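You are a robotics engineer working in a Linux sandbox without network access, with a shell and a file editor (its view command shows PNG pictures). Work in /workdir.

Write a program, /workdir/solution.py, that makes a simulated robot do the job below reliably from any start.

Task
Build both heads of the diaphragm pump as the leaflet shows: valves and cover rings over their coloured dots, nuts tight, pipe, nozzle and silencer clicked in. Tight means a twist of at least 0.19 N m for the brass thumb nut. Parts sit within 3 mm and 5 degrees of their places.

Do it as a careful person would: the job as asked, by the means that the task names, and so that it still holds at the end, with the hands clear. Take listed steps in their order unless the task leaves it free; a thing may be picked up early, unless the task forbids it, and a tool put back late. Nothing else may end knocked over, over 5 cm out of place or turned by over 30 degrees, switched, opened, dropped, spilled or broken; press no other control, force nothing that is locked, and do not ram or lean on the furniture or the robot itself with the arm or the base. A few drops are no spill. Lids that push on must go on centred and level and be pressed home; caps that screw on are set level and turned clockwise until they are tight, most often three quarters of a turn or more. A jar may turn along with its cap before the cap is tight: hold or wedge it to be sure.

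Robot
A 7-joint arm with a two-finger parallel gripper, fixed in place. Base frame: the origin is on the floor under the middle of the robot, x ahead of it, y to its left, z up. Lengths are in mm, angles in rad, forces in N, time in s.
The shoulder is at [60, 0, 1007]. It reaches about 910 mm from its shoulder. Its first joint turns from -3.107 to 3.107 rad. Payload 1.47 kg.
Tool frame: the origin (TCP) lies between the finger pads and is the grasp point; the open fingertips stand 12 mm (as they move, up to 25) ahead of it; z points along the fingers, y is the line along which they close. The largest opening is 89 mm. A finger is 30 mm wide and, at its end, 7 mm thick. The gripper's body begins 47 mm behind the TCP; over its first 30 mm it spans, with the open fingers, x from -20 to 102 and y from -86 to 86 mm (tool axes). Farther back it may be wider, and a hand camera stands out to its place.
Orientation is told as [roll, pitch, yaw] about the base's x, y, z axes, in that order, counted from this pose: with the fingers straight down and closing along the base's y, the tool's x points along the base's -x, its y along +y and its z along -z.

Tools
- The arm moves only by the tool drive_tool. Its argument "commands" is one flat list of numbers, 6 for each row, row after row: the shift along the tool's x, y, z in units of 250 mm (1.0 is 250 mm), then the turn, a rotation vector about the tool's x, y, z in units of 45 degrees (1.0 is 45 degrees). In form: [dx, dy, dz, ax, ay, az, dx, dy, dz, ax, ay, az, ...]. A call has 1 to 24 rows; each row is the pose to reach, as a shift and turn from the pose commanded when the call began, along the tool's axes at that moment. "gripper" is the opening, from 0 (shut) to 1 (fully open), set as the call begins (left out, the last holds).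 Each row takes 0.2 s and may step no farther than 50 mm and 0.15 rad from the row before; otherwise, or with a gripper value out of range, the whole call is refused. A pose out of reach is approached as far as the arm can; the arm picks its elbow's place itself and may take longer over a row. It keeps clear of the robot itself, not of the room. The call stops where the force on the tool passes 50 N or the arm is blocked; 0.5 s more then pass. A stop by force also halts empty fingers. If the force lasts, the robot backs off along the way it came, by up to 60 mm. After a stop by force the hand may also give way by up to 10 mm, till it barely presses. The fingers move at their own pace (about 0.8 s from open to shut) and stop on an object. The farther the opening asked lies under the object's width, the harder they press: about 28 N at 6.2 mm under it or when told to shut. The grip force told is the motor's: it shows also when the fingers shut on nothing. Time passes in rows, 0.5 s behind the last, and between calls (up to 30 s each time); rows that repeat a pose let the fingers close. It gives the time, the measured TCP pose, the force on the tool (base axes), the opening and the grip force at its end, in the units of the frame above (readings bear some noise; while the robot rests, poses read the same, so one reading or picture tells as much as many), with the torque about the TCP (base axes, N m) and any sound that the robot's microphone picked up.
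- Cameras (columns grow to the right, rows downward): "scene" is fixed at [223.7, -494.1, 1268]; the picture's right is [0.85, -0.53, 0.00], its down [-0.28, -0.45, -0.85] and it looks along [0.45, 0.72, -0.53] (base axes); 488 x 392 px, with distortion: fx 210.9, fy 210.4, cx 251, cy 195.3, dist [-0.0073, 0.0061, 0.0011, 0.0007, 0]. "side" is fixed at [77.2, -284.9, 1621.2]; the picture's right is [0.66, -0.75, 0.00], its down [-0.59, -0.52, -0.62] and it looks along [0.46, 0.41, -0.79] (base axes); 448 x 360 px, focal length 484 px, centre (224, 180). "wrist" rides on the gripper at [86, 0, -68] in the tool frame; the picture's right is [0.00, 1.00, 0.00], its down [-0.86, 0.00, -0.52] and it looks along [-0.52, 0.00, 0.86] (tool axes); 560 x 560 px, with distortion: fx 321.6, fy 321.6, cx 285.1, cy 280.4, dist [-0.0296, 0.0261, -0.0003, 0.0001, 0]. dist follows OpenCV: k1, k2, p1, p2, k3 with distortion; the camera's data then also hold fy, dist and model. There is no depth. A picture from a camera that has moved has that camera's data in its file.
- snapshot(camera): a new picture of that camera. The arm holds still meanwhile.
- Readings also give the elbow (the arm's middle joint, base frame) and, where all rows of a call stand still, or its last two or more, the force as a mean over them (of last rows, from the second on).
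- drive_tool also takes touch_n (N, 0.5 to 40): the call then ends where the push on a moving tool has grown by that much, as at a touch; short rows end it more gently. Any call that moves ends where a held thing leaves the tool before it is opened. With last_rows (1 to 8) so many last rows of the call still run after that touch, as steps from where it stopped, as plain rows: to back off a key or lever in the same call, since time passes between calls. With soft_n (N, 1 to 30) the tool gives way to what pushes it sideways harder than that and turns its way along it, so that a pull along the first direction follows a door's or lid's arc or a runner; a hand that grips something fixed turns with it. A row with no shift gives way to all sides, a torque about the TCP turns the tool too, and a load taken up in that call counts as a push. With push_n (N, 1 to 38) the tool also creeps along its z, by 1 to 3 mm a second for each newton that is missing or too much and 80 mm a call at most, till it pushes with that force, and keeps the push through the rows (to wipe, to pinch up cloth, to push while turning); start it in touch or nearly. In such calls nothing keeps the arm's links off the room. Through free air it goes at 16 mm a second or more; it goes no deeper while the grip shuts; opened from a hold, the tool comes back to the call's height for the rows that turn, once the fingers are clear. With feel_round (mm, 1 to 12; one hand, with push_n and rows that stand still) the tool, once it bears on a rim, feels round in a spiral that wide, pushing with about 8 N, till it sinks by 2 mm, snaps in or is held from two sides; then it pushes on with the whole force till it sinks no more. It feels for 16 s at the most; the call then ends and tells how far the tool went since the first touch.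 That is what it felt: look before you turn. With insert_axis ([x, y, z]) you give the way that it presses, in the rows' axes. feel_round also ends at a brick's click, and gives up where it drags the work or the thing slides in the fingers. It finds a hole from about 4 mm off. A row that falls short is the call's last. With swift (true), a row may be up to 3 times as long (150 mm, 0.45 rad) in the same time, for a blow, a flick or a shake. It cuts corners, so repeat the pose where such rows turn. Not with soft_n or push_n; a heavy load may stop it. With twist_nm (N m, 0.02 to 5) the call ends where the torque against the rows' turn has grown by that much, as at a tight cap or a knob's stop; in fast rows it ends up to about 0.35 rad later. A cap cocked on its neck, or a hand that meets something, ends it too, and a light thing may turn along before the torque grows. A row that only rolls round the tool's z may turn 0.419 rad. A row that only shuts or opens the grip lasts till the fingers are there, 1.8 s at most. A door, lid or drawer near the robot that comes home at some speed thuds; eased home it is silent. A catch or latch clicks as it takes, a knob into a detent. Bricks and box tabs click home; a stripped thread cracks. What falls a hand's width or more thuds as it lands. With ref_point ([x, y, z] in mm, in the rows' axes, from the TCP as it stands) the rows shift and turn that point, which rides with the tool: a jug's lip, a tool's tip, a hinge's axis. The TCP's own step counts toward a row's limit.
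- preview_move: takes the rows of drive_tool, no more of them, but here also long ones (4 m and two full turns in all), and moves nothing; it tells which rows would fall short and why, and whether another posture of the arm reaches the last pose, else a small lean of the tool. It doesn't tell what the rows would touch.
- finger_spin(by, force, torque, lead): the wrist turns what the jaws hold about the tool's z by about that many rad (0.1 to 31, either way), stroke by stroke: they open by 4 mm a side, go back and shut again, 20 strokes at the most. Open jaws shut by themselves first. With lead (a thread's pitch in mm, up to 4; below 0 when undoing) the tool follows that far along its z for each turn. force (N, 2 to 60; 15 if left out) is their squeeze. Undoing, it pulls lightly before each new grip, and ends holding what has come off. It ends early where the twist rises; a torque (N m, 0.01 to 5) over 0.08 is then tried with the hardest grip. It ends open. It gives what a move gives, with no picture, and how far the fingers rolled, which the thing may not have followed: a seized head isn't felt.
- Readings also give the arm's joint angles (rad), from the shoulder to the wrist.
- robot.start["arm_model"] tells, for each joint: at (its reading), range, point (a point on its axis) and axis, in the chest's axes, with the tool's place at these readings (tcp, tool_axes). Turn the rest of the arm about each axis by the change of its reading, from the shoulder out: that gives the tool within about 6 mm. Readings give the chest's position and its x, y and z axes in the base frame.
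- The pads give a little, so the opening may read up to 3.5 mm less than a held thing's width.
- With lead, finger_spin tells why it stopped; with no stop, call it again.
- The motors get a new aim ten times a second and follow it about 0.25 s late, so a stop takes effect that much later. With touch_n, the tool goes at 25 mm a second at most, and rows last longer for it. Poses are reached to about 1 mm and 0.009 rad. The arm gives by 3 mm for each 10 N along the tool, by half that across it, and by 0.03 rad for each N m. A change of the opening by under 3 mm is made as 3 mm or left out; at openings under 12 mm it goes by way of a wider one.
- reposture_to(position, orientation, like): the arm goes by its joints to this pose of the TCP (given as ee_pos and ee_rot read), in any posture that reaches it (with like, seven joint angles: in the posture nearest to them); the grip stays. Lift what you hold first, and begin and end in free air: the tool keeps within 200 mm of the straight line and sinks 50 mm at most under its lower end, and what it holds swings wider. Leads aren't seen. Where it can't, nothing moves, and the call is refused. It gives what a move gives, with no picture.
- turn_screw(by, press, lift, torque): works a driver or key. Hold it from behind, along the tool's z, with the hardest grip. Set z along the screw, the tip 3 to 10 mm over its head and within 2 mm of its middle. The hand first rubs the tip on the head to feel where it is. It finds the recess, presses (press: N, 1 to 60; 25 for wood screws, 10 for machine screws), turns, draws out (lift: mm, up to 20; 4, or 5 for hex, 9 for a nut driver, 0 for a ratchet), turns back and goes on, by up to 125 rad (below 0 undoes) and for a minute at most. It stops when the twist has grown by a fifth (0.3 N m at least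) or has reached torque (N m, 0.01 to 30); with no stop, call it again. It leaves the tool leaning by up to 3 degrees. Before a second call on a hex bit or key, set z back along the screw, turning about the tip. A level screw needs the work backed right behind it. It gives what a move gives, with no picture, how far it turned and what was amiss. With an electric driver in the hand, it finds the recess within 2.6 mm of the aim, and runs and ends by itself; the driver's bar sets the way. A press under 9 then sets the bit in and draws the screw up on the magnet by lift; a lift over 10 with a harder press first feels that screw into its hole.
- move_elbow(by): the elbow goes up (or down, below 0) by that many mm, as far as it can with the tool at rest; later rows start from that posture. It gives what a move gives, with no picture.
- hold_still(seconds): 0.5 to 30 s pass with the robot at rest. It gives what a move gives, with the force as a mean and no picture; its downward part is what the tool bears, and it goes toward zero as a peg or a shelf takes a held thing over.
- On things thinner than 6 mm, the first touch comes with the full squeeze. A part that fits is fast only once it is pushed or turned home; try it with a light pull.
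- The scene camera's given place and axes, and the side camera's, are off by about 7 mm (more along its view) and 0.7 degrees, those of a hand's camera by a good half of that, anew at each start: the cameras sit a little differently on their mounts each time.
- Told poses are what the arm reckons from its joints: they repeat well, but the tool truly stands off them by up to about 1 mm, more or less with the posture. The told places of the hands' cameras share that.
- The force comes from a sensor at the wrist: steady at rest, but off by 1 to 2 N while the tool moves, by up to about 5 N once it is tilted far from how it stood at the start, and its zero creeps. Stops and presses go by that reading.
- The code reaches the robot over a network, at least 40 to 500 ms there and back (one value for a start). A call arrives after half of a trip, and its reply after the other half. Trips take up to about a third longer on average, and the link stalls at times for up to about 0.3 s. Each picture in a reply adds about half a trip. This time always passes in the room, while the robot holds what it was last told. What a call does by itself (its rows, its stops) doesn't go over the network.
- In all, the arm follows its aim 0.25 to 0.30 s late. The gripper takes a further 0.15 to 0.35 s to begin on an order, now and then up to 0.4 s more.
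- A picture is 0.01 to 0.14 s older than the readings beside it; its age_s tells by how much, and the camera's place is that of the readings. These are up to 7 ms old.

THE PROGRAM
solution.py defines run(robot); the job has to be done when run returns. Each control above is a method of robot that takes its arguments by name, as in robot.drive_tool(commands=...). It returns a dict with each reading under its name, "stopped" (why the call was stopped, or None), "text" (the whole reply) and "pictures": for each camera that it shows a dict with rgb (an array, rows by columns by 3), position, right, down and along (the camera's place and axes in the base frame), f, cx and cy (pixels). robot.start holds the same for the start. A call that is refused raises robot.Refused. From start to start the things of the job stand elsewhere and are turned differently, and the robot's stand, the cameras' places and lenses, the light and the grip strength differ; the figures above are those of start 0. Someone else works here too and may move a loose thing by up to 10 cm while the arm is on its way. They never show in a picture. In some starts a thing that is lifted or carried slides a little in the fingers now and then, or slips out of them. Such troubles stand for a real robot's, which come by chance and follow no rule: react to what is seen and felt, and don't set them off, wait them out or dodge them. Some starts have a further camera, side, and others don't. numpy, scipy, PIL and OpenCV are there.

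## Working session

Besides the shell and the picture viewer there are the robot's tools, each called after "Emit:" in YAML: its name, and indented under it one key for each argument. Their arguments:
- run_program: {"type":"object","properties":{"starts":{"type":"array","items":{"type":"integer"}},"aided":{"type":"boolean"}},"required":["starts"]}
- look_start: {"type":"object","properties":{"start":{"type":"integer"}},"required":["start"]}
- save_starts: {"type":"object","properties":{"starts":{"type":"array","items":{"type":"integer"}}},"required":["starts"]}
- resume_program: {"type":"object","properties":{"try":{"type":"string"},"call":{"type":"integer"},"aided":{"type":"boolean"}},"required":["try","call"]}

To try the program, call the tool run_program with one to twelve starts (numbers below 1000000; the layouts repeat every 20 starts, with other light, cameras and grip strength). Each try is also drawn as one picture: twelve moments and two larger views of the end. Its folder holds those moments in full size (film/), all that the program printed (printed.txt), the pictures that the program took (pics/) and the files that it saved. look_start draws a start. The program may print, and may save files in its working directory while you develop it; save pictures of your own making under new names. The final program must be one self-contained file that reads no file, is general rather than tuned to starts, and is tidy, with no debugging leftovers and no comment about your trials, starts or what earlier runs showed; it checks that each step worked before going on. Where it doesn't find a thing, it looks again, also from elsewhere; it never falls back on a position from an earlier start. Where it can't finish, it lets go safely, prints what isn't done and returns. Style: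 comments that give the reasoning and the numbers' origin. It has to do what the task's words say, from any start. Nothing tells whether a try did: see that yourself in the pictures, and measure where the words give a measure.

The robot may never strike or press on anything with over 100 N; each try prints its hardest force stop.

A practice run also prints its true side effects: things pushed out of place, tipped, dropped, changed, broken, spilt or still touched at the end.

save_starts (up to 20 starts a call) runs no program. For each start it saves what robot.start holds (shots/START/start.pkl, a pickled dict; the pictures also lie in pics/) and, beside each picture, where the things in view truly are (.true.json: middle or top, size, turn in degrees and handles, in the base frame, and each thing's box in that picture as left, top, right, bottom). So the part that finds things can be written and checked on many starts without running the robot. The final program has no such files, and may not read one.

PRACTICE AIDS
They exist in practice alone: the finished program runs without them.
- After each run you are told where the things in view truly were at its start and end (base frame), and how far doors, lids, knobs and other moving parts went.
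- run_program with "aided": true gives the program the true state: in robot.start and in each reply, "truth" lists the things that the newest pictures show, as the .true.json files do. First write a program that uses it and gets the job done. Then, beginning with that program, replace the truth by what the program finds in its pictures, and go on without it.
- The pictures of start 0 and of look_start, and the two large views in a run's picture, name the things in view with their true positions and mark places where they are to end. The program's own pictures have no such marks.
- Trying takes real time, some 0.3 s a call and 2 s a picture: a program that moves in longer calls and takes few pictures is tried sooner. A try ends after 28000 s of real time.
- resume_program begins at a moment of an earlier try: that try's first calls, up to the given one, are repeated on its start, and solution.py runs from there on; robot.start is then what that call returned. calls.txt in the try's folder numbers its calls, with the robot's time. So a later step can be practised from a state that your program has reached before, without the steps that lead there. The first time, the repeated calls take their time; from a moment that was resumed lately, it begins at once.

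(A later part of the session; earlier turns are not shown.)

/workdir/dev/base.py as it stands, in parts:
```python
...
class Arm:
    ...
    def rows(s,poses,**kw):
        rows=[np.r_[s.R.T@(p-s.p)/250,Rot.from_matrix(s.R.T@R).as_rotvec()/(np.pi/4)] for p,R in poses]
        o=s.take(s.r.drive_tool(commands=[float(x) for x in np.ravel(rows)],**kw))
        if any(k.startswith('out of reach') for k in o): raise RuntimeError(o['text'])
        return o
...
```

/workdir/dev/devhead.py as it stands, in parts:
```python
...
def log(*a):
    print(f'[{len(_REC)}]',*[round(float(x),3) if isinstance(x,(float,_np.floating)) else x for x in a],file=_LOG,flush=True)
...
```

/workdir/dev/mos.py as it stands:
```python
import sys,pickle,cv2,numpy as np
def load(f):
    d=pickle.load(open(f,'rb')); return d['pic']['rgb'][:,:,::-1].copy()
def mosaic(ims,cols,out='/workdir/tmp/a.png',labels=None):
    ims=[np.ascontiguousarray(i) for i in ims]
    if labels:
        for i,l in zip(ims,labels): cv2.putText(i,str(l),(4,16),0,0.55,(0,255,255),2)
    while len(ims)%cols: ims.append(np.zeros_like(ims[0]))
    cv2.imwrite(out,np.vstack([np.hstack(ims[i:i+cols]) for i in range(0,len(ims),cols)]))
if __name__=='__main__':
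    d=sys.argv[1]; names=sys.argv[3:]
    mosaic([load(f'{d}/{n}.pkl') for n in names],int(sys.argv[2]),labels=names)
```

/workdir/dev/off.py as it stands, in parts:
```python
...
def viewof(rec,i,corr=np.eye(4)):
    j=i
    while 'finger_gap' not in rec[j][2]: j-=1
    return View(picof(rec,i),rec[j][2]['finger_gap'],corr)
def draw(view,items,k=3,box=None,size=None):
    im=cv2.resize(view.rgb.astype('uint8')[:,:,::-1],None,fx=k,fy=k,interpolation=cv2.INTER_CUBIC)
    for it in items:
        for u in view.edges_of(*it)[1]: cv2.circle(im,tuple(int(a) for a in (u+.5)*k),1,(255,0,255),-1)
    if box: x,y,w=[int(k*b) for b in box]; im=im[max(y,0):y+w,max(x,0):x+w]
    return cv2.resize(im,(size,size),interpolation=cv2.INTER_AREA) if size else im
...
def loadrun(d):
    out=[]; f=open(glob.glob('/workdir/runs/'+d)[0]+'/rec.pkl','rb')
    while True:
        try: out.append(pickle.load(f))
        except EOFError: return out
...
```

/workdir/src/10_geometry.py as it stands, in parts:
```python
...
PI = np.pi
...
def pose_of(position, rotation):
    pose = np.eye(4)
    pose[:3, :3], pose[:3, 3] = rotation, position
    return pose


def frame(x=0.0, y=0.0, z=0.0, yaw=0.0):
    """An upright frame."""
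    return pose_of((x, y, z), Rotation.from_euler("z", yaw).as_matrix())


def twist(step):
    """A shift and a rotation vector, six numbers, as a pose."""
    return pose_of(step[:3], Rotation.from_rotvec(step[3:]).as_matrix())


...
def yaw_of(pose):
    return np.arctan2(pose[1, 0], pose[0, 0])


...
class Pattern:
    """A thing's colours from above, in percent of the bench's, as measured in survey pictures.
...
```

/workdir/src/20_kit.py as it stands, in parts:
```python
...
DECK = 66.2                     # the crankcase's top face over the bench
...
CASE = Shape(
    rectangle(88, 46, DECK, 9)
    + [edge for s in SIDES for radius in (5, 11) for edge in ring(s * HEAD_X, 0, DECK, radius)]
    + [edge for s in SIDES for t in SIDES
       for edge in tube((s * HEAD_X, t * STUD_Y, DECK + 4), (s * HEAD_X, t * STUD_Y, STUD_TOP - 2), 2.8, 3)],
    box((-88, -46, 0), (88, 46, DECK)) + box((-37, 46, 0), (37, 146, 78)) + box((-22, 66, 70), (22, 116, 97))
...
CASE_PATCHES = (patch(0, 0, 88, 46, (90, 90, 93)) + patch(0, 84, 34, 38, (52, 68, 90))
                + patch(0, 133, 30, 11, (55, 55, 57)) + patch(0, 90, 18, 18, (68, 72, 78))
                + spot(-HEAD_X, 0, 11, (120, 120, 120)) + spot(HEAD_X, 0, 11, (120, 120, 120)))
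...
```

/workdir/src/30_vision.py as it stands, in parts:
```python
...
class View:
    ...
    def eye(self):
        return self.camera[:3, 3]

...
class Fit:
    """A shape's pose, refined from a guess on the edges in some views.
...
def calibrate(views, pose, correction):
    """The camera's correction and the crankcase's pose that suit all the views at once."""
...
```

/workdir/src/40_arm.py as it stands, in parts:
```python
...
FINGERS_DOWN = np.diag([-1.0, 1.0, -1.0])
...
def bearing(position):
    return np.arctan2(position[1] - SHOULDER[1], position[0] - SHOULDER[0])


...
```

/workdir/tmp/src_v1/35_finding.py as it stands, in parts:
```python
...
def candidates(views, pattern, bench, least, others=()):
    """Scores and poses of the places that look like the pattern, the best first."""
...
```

```bash
cd /workdir; cat > dev/sum.py <<'E'
import sys,re,glob
# compact per-part summary of a run's log
for run in sys.argv[1:]:
  for d in sorted(glob.glob('/workdir/runs/'+run)):
    print('==',d.split('/')[-1]); line=''
    for l in open(d+'/log.txt'):
        m=re.match(r'\[(\d+)\]\s+(.*)',l.rstrip())
        if not m: continue
        n,t=m[1],re.sub(r'\s+',' ',m[2]).replace('[ ','[').replace(' ]',']')
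        v=[float(x) for x in re.findall(r'-?\d+\.?\d*(?:e-?\d+)?',t)]
        if t.startswith(('PART','ASIDE','RIGHT')): print(line); line=f'[{n}] '+t.split('[')[0].replace('PART ','')[:18]
        elif t.startswith('seen'): line+=f' s{v[6]:.1f}'
        elif t.startswith('gripped'): line+=f' z{v[2]:+.1f}'
        elif t.startswith('in hand'): line+=f' h({v[0]:.1f},{v[2]:.1f},{v[4]:.1f}°,{v[6]:.1f})'
        elif t.startswith('entered'): line+=f' e({v[0]:.1f},{v[1]:.1f},{v[2]:.1f})'
        elif t.startswith('lowered'): line+=f' l{v[2]:.1f}'
        elif t.startswith('felt'): line+=f' FELT({v[0]:.1f},{v[1]:.1f},{v[2]:.1f})'
        elif t.startswith('pressed'): line+=f' p{"SNAP" if "True" in t else ""}({v[0]:.1f},{v[3]:.0f}N)'
        elif t.startswith('spin'): line+=f' spin{v[2]:.0f}'+('T' if 'torque' in t else '')
        elif t.startswith('RETRY'): line+=' RETRY'
        elif t.startswith('SEATED'): line+=f' ={v[2]:.1f}/{v[3]:.1f}'
        elif t.startswith(('TROUBLE','NOTE')): line+=f'\n   [{n}] '+t[:110]
    print(line)
E
python3 dev/sum.py '017_start78' 017_start66; grep "case?" runs/017_start76/log.txt | cut -c1-120 | sed -n '1,4p;41,44p'
```

```text
== 017_start78

[48] ASIDE silver cover s0.8 z+0.6
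[81] diaphragm  s0.9 z+0.5 h(-0.1,0.1,0.0°,0.8) e(0.1,0.2,8.9) l-0.2 =0.0/0.9
[121] diaphragm  s1.0 z+0.4 h(0.1,-0.1,0.4°,0.9) e(0.7,-0.1,8.1) l0.9 =0.2/0.9
[166] valve block  s0.9 z-0.2 h(-0.1,0.1,-0.1°,0.9) e(-0.0,-0.0,57.6) l-0.8 =-0.8/0.9
[204] valve block  s1.0 z+0.2 h(-0.1,0.0,-0.1°,0.9) e(0.7,0.5,57.1) l1.3 =-0.0/0.9
[244] red valve  s0.9 z+0.3 h(-0.5,0.4,-0.6°,0.9) e(0.0,0.2,8.4) FELT(-1.0,0.1,0.3) =0.7/0.8
[280] green valve  s0.8 z+0.1 h(-0.5,0.3,-0.6°,1.0) e(-0.0,-0.6,7.3) l0.4 =0.3/0.9
[318] green valve  s0.8 z+0.7 h(-0.9,0.7,-1.2°,0.9) e(-0.3,0.6,7.2) l-0.3 =0.2/0.8
[361] red valve  s0.9 z-0.1 h(-0.4,0.4,-0.6°,0.9) e(-0.2,0.7,7.9) l7.4 FELT(-2.0,0.3,-0.4) =0.4/0.8
[405] blue cover  s0.9 z+0.2 h(0.2,-0.1,0.2°,0.9) e(0.1,-0.2,35.4) FELT(-0.5,0.7,-1.7) =-0.4/1.0
[450] silver cover  s0.8 z+0.5 h(-0.0,0.1,0.0°,0.9) e(-0.8,0.6,34.1) l-0.3 =-0.8/0.9
[492] thumb nut  s1.0 z-0.2 h(0.2,-0.1,0.4°,0.9) e(0.2,-0.5,6.0) l4.8 =4.5/0.9
[531] thumb nut  s0.9 z-0.1 h(0.1,0.0,0.3°,0.8) e(-0.2,-0.2,5.1) =5.2/0.9
[572] thumb nut  s0.9 z+0.1 h(0.0,0.1,0.2°,0.9) e(-0.8,0.1,5.3) l5.3 =6.1/0.9
[619] ASIDE thumb nut  s0.9 z+0.5
[646] thumb nut  s0.9 z-0.2 h(0.0,0.1,0.1°,0.9) e(-0.8,-0.5,6.0) l5.2 =5.2/0.9
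[684] pipe  s0.8 z+0.1 h(0.3,-0.4,0.3°,0.7) e(-0.6,0.6,12.5) FELT(-1.0,0.4,0.9) p(-0.3,16N) pSNAP(-1.3,26N) =3.5/0.8
[768] nozzle  s1.0 z-0.1 h(-0.4,0.1,-0.7°,0.9) e(0.5,0.0,10.7) l10.5 FELT(-2.0,-0.9,9.1) p(-4.8,15N) pSNAP(-5.8,23N) =0.8/0.8
[850] silencer  s1.0 z-0.1 h(-0.3,0.1,-0.3°,0.8) e(-0.5,0.4,8.7) l0.8 p(-0.3,17N) pSNAP(-1.1,26N) =-0.1/0.8
== 017_start66

[51] ASIDE silver cover s0.8 z+0.6
[79] diaphragm  s0.9 z+0.1 h(-0.6,0.3,-1.0°,0.8) e(0.4,0.5,8.2) l-0.4 =-0.0/0.9
[124] diaphragm  s0.9 z+0.1 h(0.4,2.0,0.8°,0.8) e(-0.4,-0.2,7.6) l-0.1 =0.2/0.9
[170] valve block  s1.0 z-0.2 h(0.2,-0.1,0.3°,0.8) e(-0.7,0.0,58.2) l0.2 =0.4/0.9
[209] valve block  s1.0 z+0.1 h(0.1,0.1,0.1°,0.8) e(-0.1,-0.6,57.8) l-0.9 =-1.0/0.9
[247] red valve  s0.8 z+0.5 h(-0.5,0.6,-0.6°,0.9) e(0.2,0.5,5.7) l0.6 =0.8/0.8
[292] green valve  s0.8 z+0.5 h(-0.6,0.4,-0.8°,0.9) e(-0.4,0.8,4.5) l-0.8 =0.2/0.8
[338] green valve  s0.8 z-0.0 h(-0.2,0.2,-0.3°,0.9) e(0.1,0.0,7.5) FELT(-0.9,-0.1,-0.2) =0.3/0.8
[377] red valve  s0.9 z-0.1 h(-0.4,0.3,-0.5°,0.9) e(0.7,-0.9,7.4) l6.7 FELT(-1.1,-0.9,-0.9) =0.5/0.9
[426] blue cover  s0.9 z+0.4 h(0.1,-0.1,-0.1°,0.8) e(-0.2,-0.1,34.1) l5.3 FELT(-0.7,-0.6,4.6) p(-0.2,17N) RETRY h(0.3,4.4,0.4°,0.8) e(0.4,-0.5,33.4) l-0.1 =0.1/1.0
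[494] silver cover  s0.8 z+0.7 h(0.1,0.0,0.2°,0.8) e(-0.2,-0.7,34.1) l0.0 =-0.3/1.0
[540] thumb nut  s0.9 z+0.5 h(0.1,-0.1,0.3°,0.9) e(0.2,-0.3,6.1) l6.1 =6.3/0.9
[586] thumb nut  s0.8 z-0.5 h(0.1,0.0,0.2°,0.8) e(-0.1,0.2,7.7) FELT(-0.8,0.3,4.9) =6.4/0.9
[625] thumb nut  s0.9 z+0.4 h(0.5,-0.2,0.9°,0.9) e(0.2,-0.1,6.4) l6.4 =6.4/0.9
[664] thumb nut  s0.9 z+0.4 h(0.3,-0.1,0.7°,0.8) e(-0.0,-0.3,6.2) =6.1/0.9
[706] pipe  s0.8 z+0.7 h(-0.1,0.2,-0.1°,0.8) e(-0.2,0.5,13.0) FELT(-0.4,0.3,1.1) p(-0.5,16N) pSNAP(-1.5,30N) =3.8/0.8
[791] nozzle  s1.0 z-0.4 h(-0.0,0.0,-0.1°,0.6) e(0.1,-0.9,11.3) FELT(-1.3,1.1,3.7) p(-1.8,15N) pSNAP(-3.5,13N) =-1.0/0.9
[864] silencer  s0.9 z+0.5 h(0.0,0.0,0.0°,0.6) e(0.2,-0.5,8.6) l3.4 FELT(-2.4,-0.1,3.5) p(-0.9,15N) RETRY h(1.0,1.8,1.3°,0.7) e(-0.3,-0.2,9.1) l1.9 pSNAP(-1.5,16N) =-0.8/0.9
[26]    case? [568.  56.] 159.825 [0.39 0.29 0.17 0.17 0.23 0.31 0.69 0.78]
[26]    case? [616. -56.] 66.342 [0.   0.23 0.1  0.02 0.16 0.07 0.1  0.  ]
[26]    case? [ 488. -204.] -151.926 [0.   0.03 0.03 0.04 0.09 0.18 0.17 0.  ]
[26]    case? [ 604. -228.] 123.638 [0.   0.05 0.07 0.04 0.14 0.05 0.09 0.  ]
```

```bash
cd /workdir; grep -B12 -A1 "TROUBLE a move" runs/017_start72/log.txt | cut -c1-200; sed -n '/^\[[0-9]*\] PART thumb/,/SEATED/p' runs/017_start78/log.txt | head -50 | cut -c1-170
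```

```text
[371]    drive 4 {'touch_n': 4.5} [500.65 339.35 779.8 ] [ 0.54 -0.87  0.28] [-0.6  0.5  0.2] 25.6 [-0.01  1.87 -0.14] 
[371]     down 20.0 [ 0.54 -0.87  0.28]
[372]    drive 4 {'touch_n': 4.5} [500.45 341.25 769.4 ] [ 0.34  1.03 -0.12] [-0.4  0.4  0.6] 25.6 [-0.01  1.88 -0.13] 
[372]     down 10.0 [ 0.34  1.03 -0.12]
[373]    drive 4 {'touch_n': 4.5} [499.75 339.85 758.8 ] [-0.36 -0.37 -0.72] [-0.6  0.1  0.2] 25.6 [-0.01  1.88 -0.13] 
[373]     down 0 [-0.36 -0.37 -0.72]
[376]    drive 1 {'gripper': 0.0} [499.87 339.87 758.94] [-0.13 -0.37  0.12] [-0.6  0.   0.3] 14.0 [-0.01  1.88 -0.13] 
[376] gripped [-0.06  0.1  -0.13  0.    0.    0.  ] 0.85 14.0 [-0.6  0.   0.3]
[378] closed [ 0.1   0.03 -0.    0.    0.   -0.  ] 0.844
[379]    drive 3 {} [499.5  339.9  765.11] [-0.49 -0.34  0.29] [-0.3  0.2  0.3] 14.0 [-0.01  1.88 -0.13] 
[380]    drive 3 {} [499.   339.9  796.71] [-0.5   0.    0.15] [-0.5  0.4  0.1] 14.0 [-0.01  1.87 -0.13] 
[381]    swing [528.5  249.5  797.61] [-0.93  8.28  0.9 ] 0.0 [ 0.03  0.   -0.01 -0.01  0.   -0.    0.04] 571.9 stopped: the held thing left the tool
[381] TROUBLE a move was stopped: the held thing left the tool; the commanded pose is now the measured one
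[384]    drive 9 {} [ 528.69  250.91 1088.69] [0.   0.22 0.53] [-0.6  0.4 -0.1] 0.0 [ 0.01  1.45 -0.42] 
[492] PART thumb nut [-55.  -35.5 118.2] 1.061 865.1
[493]    drive 2 {} [674.2  235.72 888.97] [-0.35  0.03  0.16] [ 0.  -0.3 -0.3] 61.6 [ 0.02  1.22 -0.39] 
[494]    drive 1 {'gripper': 0.4157303370786517} [674.3  235.72 888.97] [0.1 0.  0. ] [ 0.  -0.2 -0.3] 36.8 [ 0.02  1.22 -0.39] 
[495]    swing [586.9  271.42 890.97] [ 0.76 -0.45  0.82] 36.8 [-0.   -0.01  0.    0.01 -0.   -0.01  0.  ] 870.6 
[496]    swing [499.7  306.92 893.17] [ 1.72 -1.1   1.84] 36.8 [-0.05 -0.    0.05  0.   -0.01 -0.    0.01] 872.8 
[497]    swing [410.8  344.32 893.37] [0.98 0.15 0.86] 36.8 [-0.11  0.    0.12 -0.   -0.03  0.    0.02] 874.0 
[498]    drive 7 {'touch_n': 6.0} [409.6  344.72 785.27] [-0.22  0.55  0.33] [ 0.  -0.2 -0.1] 36.8 [ 0.03  2.16 -0.01] 
[500] seen thumb nut [ 0.91  0.39 -0.   -0.    0.   -0.  ] 0.975 80 grip [1.57 0.   0.  ] 37
[501]    drive 4 {'touch_n': 4.5} [408.82 344.85 774.26] [-0.08  0.31  0.32] [ 0.  -0.2 -0.3] 36.8 [0.03 2.17 0.01] 
[501]     down 21.9 [-0.08  0.31  0.32]
[502]    drive 4 {'touch_n': 4.5} [408.72 344.25 764.16] [-0.18 -0.29  0.22] [ 0.2 -0.3 -0.1] 36.8 [0.02 2.16 0.01] 
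[502]     down 11.9 [-0.18 -0.29  0.22]
[503]    drive 5 {'touch_n': 4.5} [408.82 344.55 751.56] [-0.08  0.01 -0.48] [ 0.  -0.2 -0.2] 36.8 [0.02 2.16 0.01] 
[503]     down 0 [-0.08  0.01 -0.48]
[506]    drive 1 {'gripper': 0.0} [408.88 344.52 751.71] [-0.01  0.18  0.06] [ 0.  -0.3 -0.1] 24.4 [0.02 2.16 0.01] 
[506] gripped [ 0.1   0.17 -0.23 -0.    0.    0.  ] 0.925 24.4 [ 0.  -0.3 -0.1]
[508] closed [-0.4   0.09 -0.   -0.   -0.   -0.  ] 0.853
[509]    drive 3 {} [408.73 344.36 757.57] [-0.17  0.03 -0.08] [-0.1 -0.2 -0.7] 24.4 [0.02 2.16 0.01] 
[510]    drive 3 {} [408.93 344.56 789.87] [ 0.2   0.2  -0.02] [ 0.1 -0.2 -0.8] 24.4 [0.03 2.16 0.01] 
[511]    swing [479.13 321.56 790.27] [ 1.57 -0.19  0.38] 24.4 [ 0.01  0.   -0.01  0.    0.01 -0.   -0.  ] 897.1 
[512]    drive 3 {} [477.63 321.86 820.57] [0.07 0.11 0.68] [ 0.1 -0.1 -0.8] 24.4 [-0.01  1.99 -0.02] 
[513]    swing [492.33 316.96 821.17] [ 1.04 -0.23  1.28] 24.4 [ 0.02 -0.   -0.02  0.    0.01 -0.   -0.  ] 899.7 
[514]    drive 4 {} [491.93 316.96 879.77] [ 0.64 -0.23 -0.12] [-0.1 -0.3 -0.9] 24.4 [-0.02  1.9  -0.01] 
[515]    swing [520.13 308.96 880.97] [1.39 0.89 1.08] 24.4 [ 0.03  0.   -0.03 -0.01  0.02  0.   -0.01] 902.5 
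[516]    drive 2 {} [518.53 307.36 894.77] [-0.21 -0.71 -0.12] [ 0.  -0.2 -1. ] 24.4 [-0.03  1.81 -0.01] 
[517]    swing [546.83 298.96 896.17] [0.64 0.02 1.28] 24.4 [-0.01 -0.    0.02  0.   -0.01 -0.    0.01] 905.2 
[518]    drive 2 {} [547.33 298.86 909.77] [ 1.14 -0.08 -0.12] [ 0.1 -0.3 -0.9] 24.4 [0.02 1.7  0.  ] 
[519]    swing [575.13 290.16 910.37] [1.48 0.34 0.48] 24.4 [-0.    0.    0.   -0.01  0.    0.   -0.  ] 907.7 
[520]    drive 2 {'touch_n': 6.0} [573.13 288.66 900.27] [-0.52 -1.16  0.39] [-0.1 -0.2 -0.5] 24.4 [0.   1.62 0.01] 
[522] in hand [ 0.19 -0.01 -0.09] [-0.    0.39  0.  ] 0.868 68
[522] pump [-1.41  0.06  0.84 -0.   -0.    0.06] 0.857 700
[522] guide [ 0.13 -0.11 -0.   -0.    0.   -0.05] 0.873 67
[523]    drive 4 {'touch_n': 4.5} [572.48 291.25 892.28] [-0.26  0.53 -0.35] [ 0.  -0.3 -0.9] 24.4 [0.   1.63 0.02] 
[523]     down 9 [-0.26  0.53 -0.35]
[524]    drive 3 {'touch_n': 4.5} [573.08 291.15 887.28] [ 0.34  0.43 -0.35] [ 0.  -0.3 -0.8] 24.4 [0.01 1.64 0.01] 
[524]     down 4 [ 0.34  0.43 -0.35]
[525]    drive 2 {'touch_n': 4.5} [572.68 289.95 883.88] [-0.06 -0.77  0.25] [-0.1 -0.2 -0.7] 24.4 [0.   1.63 0.02] 
[525]     down 0 [-0.06 -0.77  0.25]
[526]    drive 11 {'touch_n': 4.5} [572.98 290.25 876.88] [0.3 0.3 0. ] [-0.4 -0.2 -0.7] 24.4 [0.   1.63 0.02] 
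[526] entered [ 0.24 -0.47  6.05] [-0.3  0.   0. ]
[527]    drive 6 {'touch_n': 6} [572.78 290.25 875.68] [-0.2   0.    3.35] [-0.5 -0.3  0. ] 24.4 [0.   1.64 0.02] stopped in row 6: TOUCH
[527] lowered [ 0.04 -0.47  4.85] [-0.4 -0.1  0.7]
[528]    drive 1 {'gripper': 0.34831460674157305} [572.88 290.25 875.68] [0.1 0.  0. ] [-0.1 -0.3 -0.2] 30.4 [0.   1.64 0.02] 
[529]    drive 6 {} [573.08 290.25 920.58] [ 0.2  0.  -0.1] [ 0.  -0.3 -0.5] 30.4 [0.01 1.57 0.02] 
[531] pump [-1.27 -0.01  0.52 -0.   -0.    0.09] 0.888 725
[531] guide [-0.14 -0.13  0.   -0.   -0.   -0.06] 0.881 64
[531] SEATED thumb nut [ 0.55 -0.11] 4.538 0.913 80
[531] PART thumb nut [-55.   35.5 118.2] 1.068 925.7
[532]    drive 1 {'gripper': 0.4157303370786517} [573.09 290.21 920.35] [-0.17  0.24  0.26] [-0.1 -0.2 -0.3] 36.4 [0.01 1.57 0.02] 
[533]    swing [512.99 381.71 913.15] [ 2.08 -0.5   0.31] 36.4 [-0.01  0.    0.01  0.   -0.01 -0.    0.  ] 930.3 
```

```bash
cd /workdir; cat > tmp/j.py <<'E'
import sys; sys.path.insert(0,'/workdir/dev')
from off import *
rec=loadrun('017_start78')
def P(p,r): return pose_of(p,Rotation.from_euler('xyz',r).as_matrix()@FINGERS_DOWN)
C=None; rows=[]
for i,(n,kw,o) in enumerate(rec):
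    if 'ee_pos' not in o or n=='snapshot': continue
    M=P(o['ee_pos'],o['ee_rot']); C0=C
    if n=='reposture_to': C=P(kw['position'],kw['orientation'])
    elif n=='drive_tool' and C is not None:
        r=np.array(kw['commands'][-6:]); C=C@twist(np.r_[r[:3]*250,r[3:]*PI/4])
    if o.get('stopped') or 'push_n' in kw or C is None: C=M.copy(); continue
    b=bearing(M[:3,3]); R=frame(yaw=-b)[:3,:3]
    e=R@(M[:3,3]-C[:3,3]); d=R@(C[:3,3]-C0[:3,3]); w=R@Rotation.from_matrix(M[:3,:3]@C[:3,:3].T).as_rotvec()
    rows.append((i,n,d,e,w))
    if 492<i<600: print(i,n[:5],'d',d.round(1),'e',e,'w',(w*1e3).round())
E
python3 tmp/j.py | head -75
```

```text
493 drive d [ 0.  -0.   7.3] e [-0.14 -0.11  0.01] w [ 0. -0. -0.]
494 drive d [0. 0. 0.] e [-0.05 -0.14  0.01] w [ 0. -0. -0.]
495 repos d [-60.9  71.8   2.3] e [-0.43 -0.09 -0.25] w [-2. -4. -0.]
496 repos d [-51.5  80.2   1.2] e [-0.02 -1.11  0.77] w [ 2. -4. -3.]
497 repos d [-37.4  87.6   1.2] e [ 0.14  0.32 -0.21] w [-4.  2.  3.]
498 drive d [  -0.7    1.2 -108.4] e [0.24 0.21 0.12] w [-1. -1.  6.]
499 hold_ d [0. 0. 0.] e [ 0.24 -0.07  0.12] w [-1. -1.  5.]
501 drive d [ -0.7   0.8 -11.1] e [0.42 0.07 0.23] w [ 2. -4. -3.]
502 drive d [ -0.2  -0.3 -10.3] e [ 0.13 -0.01  0.45] w [ 0. -0. -2.]
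503 drive d [  0.3   0.1 -12.1] e [ 0.09  0.03 -0.03] w [-2.  3. -1.]
504 hold_ d [0. 0. 0.] e [ 0.16 -0.04  0.17] w [-2.  3. -1.]
506 drive d [0. 0. 0.] e [ 0.16 -0.04  0.17] w [-2.  3. -1.]
507 hold_ d [0. 0. 0.] e [ 0.16 -0.04  0.17] w [-4.  3. -1.]
509 drive d [-0. -0.  6.] e [-0.04  0.06  0.07] w [-2.  3. -1.]
510 drive d [-0.1 -0.1 32.3] e [0.31 0.19 0.05] w [-2.  3. -1.]
511 repos d [ 41.5 -60.6   1. ] e [ 0.38 -0.23 -0.59] w [-3. -1.  0.]
512 drive d [-1.1  1.  29.6] e [ 0.43 -0.05  0.08] w [-2.  4.  2.]
513 repos d [  9.4 -12.8   0.4] e [-0.06  0.06  0.31] w [-3. -1. -0.]
514 drive d [-0.6  0.5 58.7] e [ 0.19 -0.25  0.18] w [-2. -2. -1.]
515 repos d [ 18.3 -23.4   1.3] e [0.85 0.79 0.11] w [ 3.  2. -1.]
516 drive d [-1.7  0.  13.9] e [ 0.29  0.32 -0.01] w [ 2.  1. -2.]
517 repos d [ 20.3 -22.1   1.1] e [-0.28  0.47  0.31] w [-1. -1. -3.]
518 drive d [-0.5  0.3 13.7] e [ 0.61 -0.15  0.19] w [ 2. -0. -2.]
519 repos d [ 19.9 -21.7   1.3] e [ 0.6   0.33 -0.49] w [ 3.  2. -1.]
520 drive d [ -1.4   0.4 -10.5] e [-0.43 -0.42 -0.1 ] w [ 4.  3. -1.]
521 hold_ d [0. 0. 0.] e [-0.3  -0.38  0.1 ] w [ 4.  3. -1.]
523 drive d [ 0.4  1.9 -8.1] e [-0.16  0.3   0.04] w [-1.  0. -3.]
524 drive d [-0.  -0.6 -4.6] e [ 0.35  0.5  -0.31] w [-0. -6.  5.]
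525 drive d [-0.5 -0.2 -3.6] e [-0.05 -0.15 -0.07] w [-2.  2.  3.]
526 drive d [ 0.  0. -7.] e [ 0.35 -0.06 -0.07] w [-1.  2.  3.]
528 drive d [0. 0. 0.] e [ 0.09 -0.05  0.  ] w [0. 0. 0.]
529 drive d [ 0.1 -0.1 45. ] e [ 0.2  -0.07 -0.1 ] w [-0.  0.  0.]
530 hold_ d [0. 0. 0.] e [ 0.2  -0.07 -0.3 ] w [-0.  0.  0.]
532 drive d [0. 0. 0.] e [ 0.2  -0.07 -0.3 ] w [0. 0. 0.]
533 repos d [ 12.8 109.3  -6.9] e [ 0.55 -0.74 -0.65] w [-2. -3.  0.]
534 repos d [ 31.6 106.5  -7.5] e [ 0.32 -0.88 -0.54] w [-4.  5. -0.]
535 repos d [48.5 99.9 -7.5] e [-0.34 -0.84  0.17] w [-1.  5. -1.]
536 drive d [   0.5    2.3 -114. ] e [-0.06  0.05  0.28] w [3. 3. 1.]
537 hold_ d [0. 0. 0.] e [-0.01 -0.04  0.28] w [3. 3. 1.]
539 drive d [ -0.7  -0.5 -11.3] e [ 0.19 -0.29  0.14] w [ 1. -4. -3.]
540 drive d [-0.5  0.3 -9.7] e [ 0.15  0.11 -0.13] w [-1.  2. -0.]
541 drive d [  0.1  -0.4 -11.6] e [0.2  0.47 0.49] w [ 4. -2.  2.]
542 hold_ d [0. 0. 0.] e [0.15 0.55 0.49] w [ 2. -1.  2.]
544 drive d [0. 0. 0.] e [0.06 0.5  0.49] w [ 2. -1.  2.]
545 hold_ d [0. 0. 0.] e [0.06 0.5  0.49] w [ 2. -1.  2.]
547 drive d [0. 0. 6.] e [ 0.03  0.14 -0.11] w [ 4. -2.  2.]
548 drive d [ 0.1  0.1 32.8] e [-0.34 -0.09 -0.35] w [ 2. -1.  3.]
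549 repos d [ -3.1 -15.3   0.9] e [-0.06  0.2   0.41] w [3. 1. 0.]
550 drive d [-0.2  1.1 28.5] e [-0.   -0.01 -0.11] w [ 4.  1. -0.]
551 repos d [ -2.5 -15.1   1.5] e [-0.29  0.67 -0.19] w [ 1.  1. -3.]
552 drive d [-0.   0.5 14.1] e [-0.09  0.25  0.48] w [1. 3. 3.]
553 repos d [  -2.5 -108.3    1.2] e [-0.58  0.13 -0.52] w [-1. -1.  2.]
554 repos d [  14.9 -106.4   -0.3] e [ 0.25  1.75 -0.29] w [ 2. -2.  1.]
555 drive d [-0.8 -0.7 44.2] e [ 0.21 -0.09 -0.32] w [2. 0. 3.]
556 repos d [  6.1 -27.5   0.8] e [ 0.81  0.48 -0.29] w [ 7. -1.  0.]
557 drive d [-1.5  0.6 14.2] e [ 0.01 -0.07 -0.42] w [4. 0. 2.]
558 repos d [  8.1 -28.5   0.8] e [-0.22  0.14  0.01] w [-5.  4.  3.]
559 drive d [-0.6  0.8 13.9] e [ 0.25 -0.42 -0.12] w [ 1.  1. -3.]
560 repos d [  8.3 -28.4   1.1] e [ 0.58  0.38 -0.39] w [ 1. -0.  2.]
561 drive d [ -1.4   0.6 -10.7] e [-0.25  0.36 -0.41] w [-0. -1.  4.]
562 hold_ d [0. 0. 0.] e [-0.16  0.31 -0.31] w [-0. -1.  4.]
564 drive d [ 0.3  0.9 -7.6] e [ 0.12  0.36 -0.19] w [ 3. -1. -6.]
565 drive d [-0.1  0.1 -5.2] e [-0.06 -0.34 -0.58] w [-3.  2. -4.]
566 drive d [ 0.2  0.7 -3.6] e [ 0.09 -0.12 -0.37] w [ 0.  2. -2.]
568 drive d [ 0.  -0.1 -0.9] e [0.42 0.43 3.82] w [ 2. -2.  1.]
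569 drive d [0. 0. 0.] e [0.19 0.45 2.92] w [ 2. -2.  1.]
570 drive d [ 0.2  0.  45. ] e [ 0.59 -0.04  3.62] w [ 2. -2.  1.]
571 hold_ d [0. 0. 0.] e [ 0.36 -0.02  3.22] w [ 2. -2.  1.]
573 drive d [0. 0. 0.] e [ 0.45 -0.08  3.22] w [ 2. -2.  1.]
574 repos d [-41.8  78.1  -2.4] e [-0.73  0.47  0.5 ] w [-1. -6.  0.]
575 repos d [-31.7  84.4  -6.6] e [ 0.28 -0.02  0.27] w [-7. -2.  3.]
576 repos d [-18.6  88.3  -6.6] e [-0.09 -1.14  0.33] w [-1.  4. -2.]
577 repos d [-3.8 90.1 -6.6] e [-0.14 -0.79 -0.2 ] w [ 2.  2. -5.]
578 drive d [   0.1    2.  -113.4] e [0.32 0.03 0.42] w [ 0.  1. -3.]
579 hold_ d [0. 0. 0.] e [ 0.18 -0.15  0.32] w [ 1.  3. -3.]
```

```bash
cd /workdir; cat > tmp/j.py <<'E'
import sys; sys.path.insert(0,'/workdir/dev')
from off import *
import time
rec=loadrun('017_start76')
sn=[i for i,r in enumerate(rec) if r[0]=='snapshot'][:8]
views=[viewof(rec,i) for i in sn]
pattern = Pattern(CASE_PATCHES, DECK, 4, 2 * PI, (0.6, 1, 1), border=3)
c=candidates(views,pattern,720,0.3)
print([(round(float(s),2),p[:2,3],round(np.degrees(yaw_of(p)))) for s,p in c[:4]])
guess=c[0][1]
for v in views:
    f=Fit([v], CASE, guess, [8, 8, 0, 0, 0, 0.08], reaches=(7, 5, 3, 2, 1.5)); print(f.step*D,round(f.share,2),f.count)
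t=time.time(); cc,case,sh=calibrate(views,guess,np.eye(4)); print(cc[:3,3],Rotation.from_matrix(cc[:3,:3]).as_rotvec()*57.3,case[:3,3],np.degrees(yaw_of(case)),sh,time.time()-t)
mosaic([draw(v,[(CASE,case)],k=2,size=320) for v in views],4)
E
python3 tmp/j.py
```

```text
[(0.7, array([568.,  56.]), 160), (0.67, array([616., -56.]), 66), (0.65, array([ 488., -204.]), -152), (0.62, array([ 604., -228.]), 124)]
[-0.29  3.13 -0.   -0.    0.   -5.75] 0.23 169
[ 6.93 -1.6  -0.   -0.   -0.    1.96] 0.56 491
[ 2.85  3.5  -0.    0.   -0.    2.25] 0.57 455
[ 0.22  1.52  0.    0.   -0.    2.52] 0.48 151
[-2.54  5.1  -0.    0.    0.    1.52] 0.53 391
[ 0.17 -0.75 -0.    0.    0.    1.87] 0.65 282
[ 3.73 -6.25 -0.   -0.   -0.    2.3 ] 0.69 300
[  6.97 -10.64  -0.    -0.     0.     1.99] 0.76 202
[-2.95 -0.86 -0.8 ] [ 0.02  0.27 -0.24] [567.84  59.37 708.79] 161.97849790638244 0.8772995 0.15419244766235352
```

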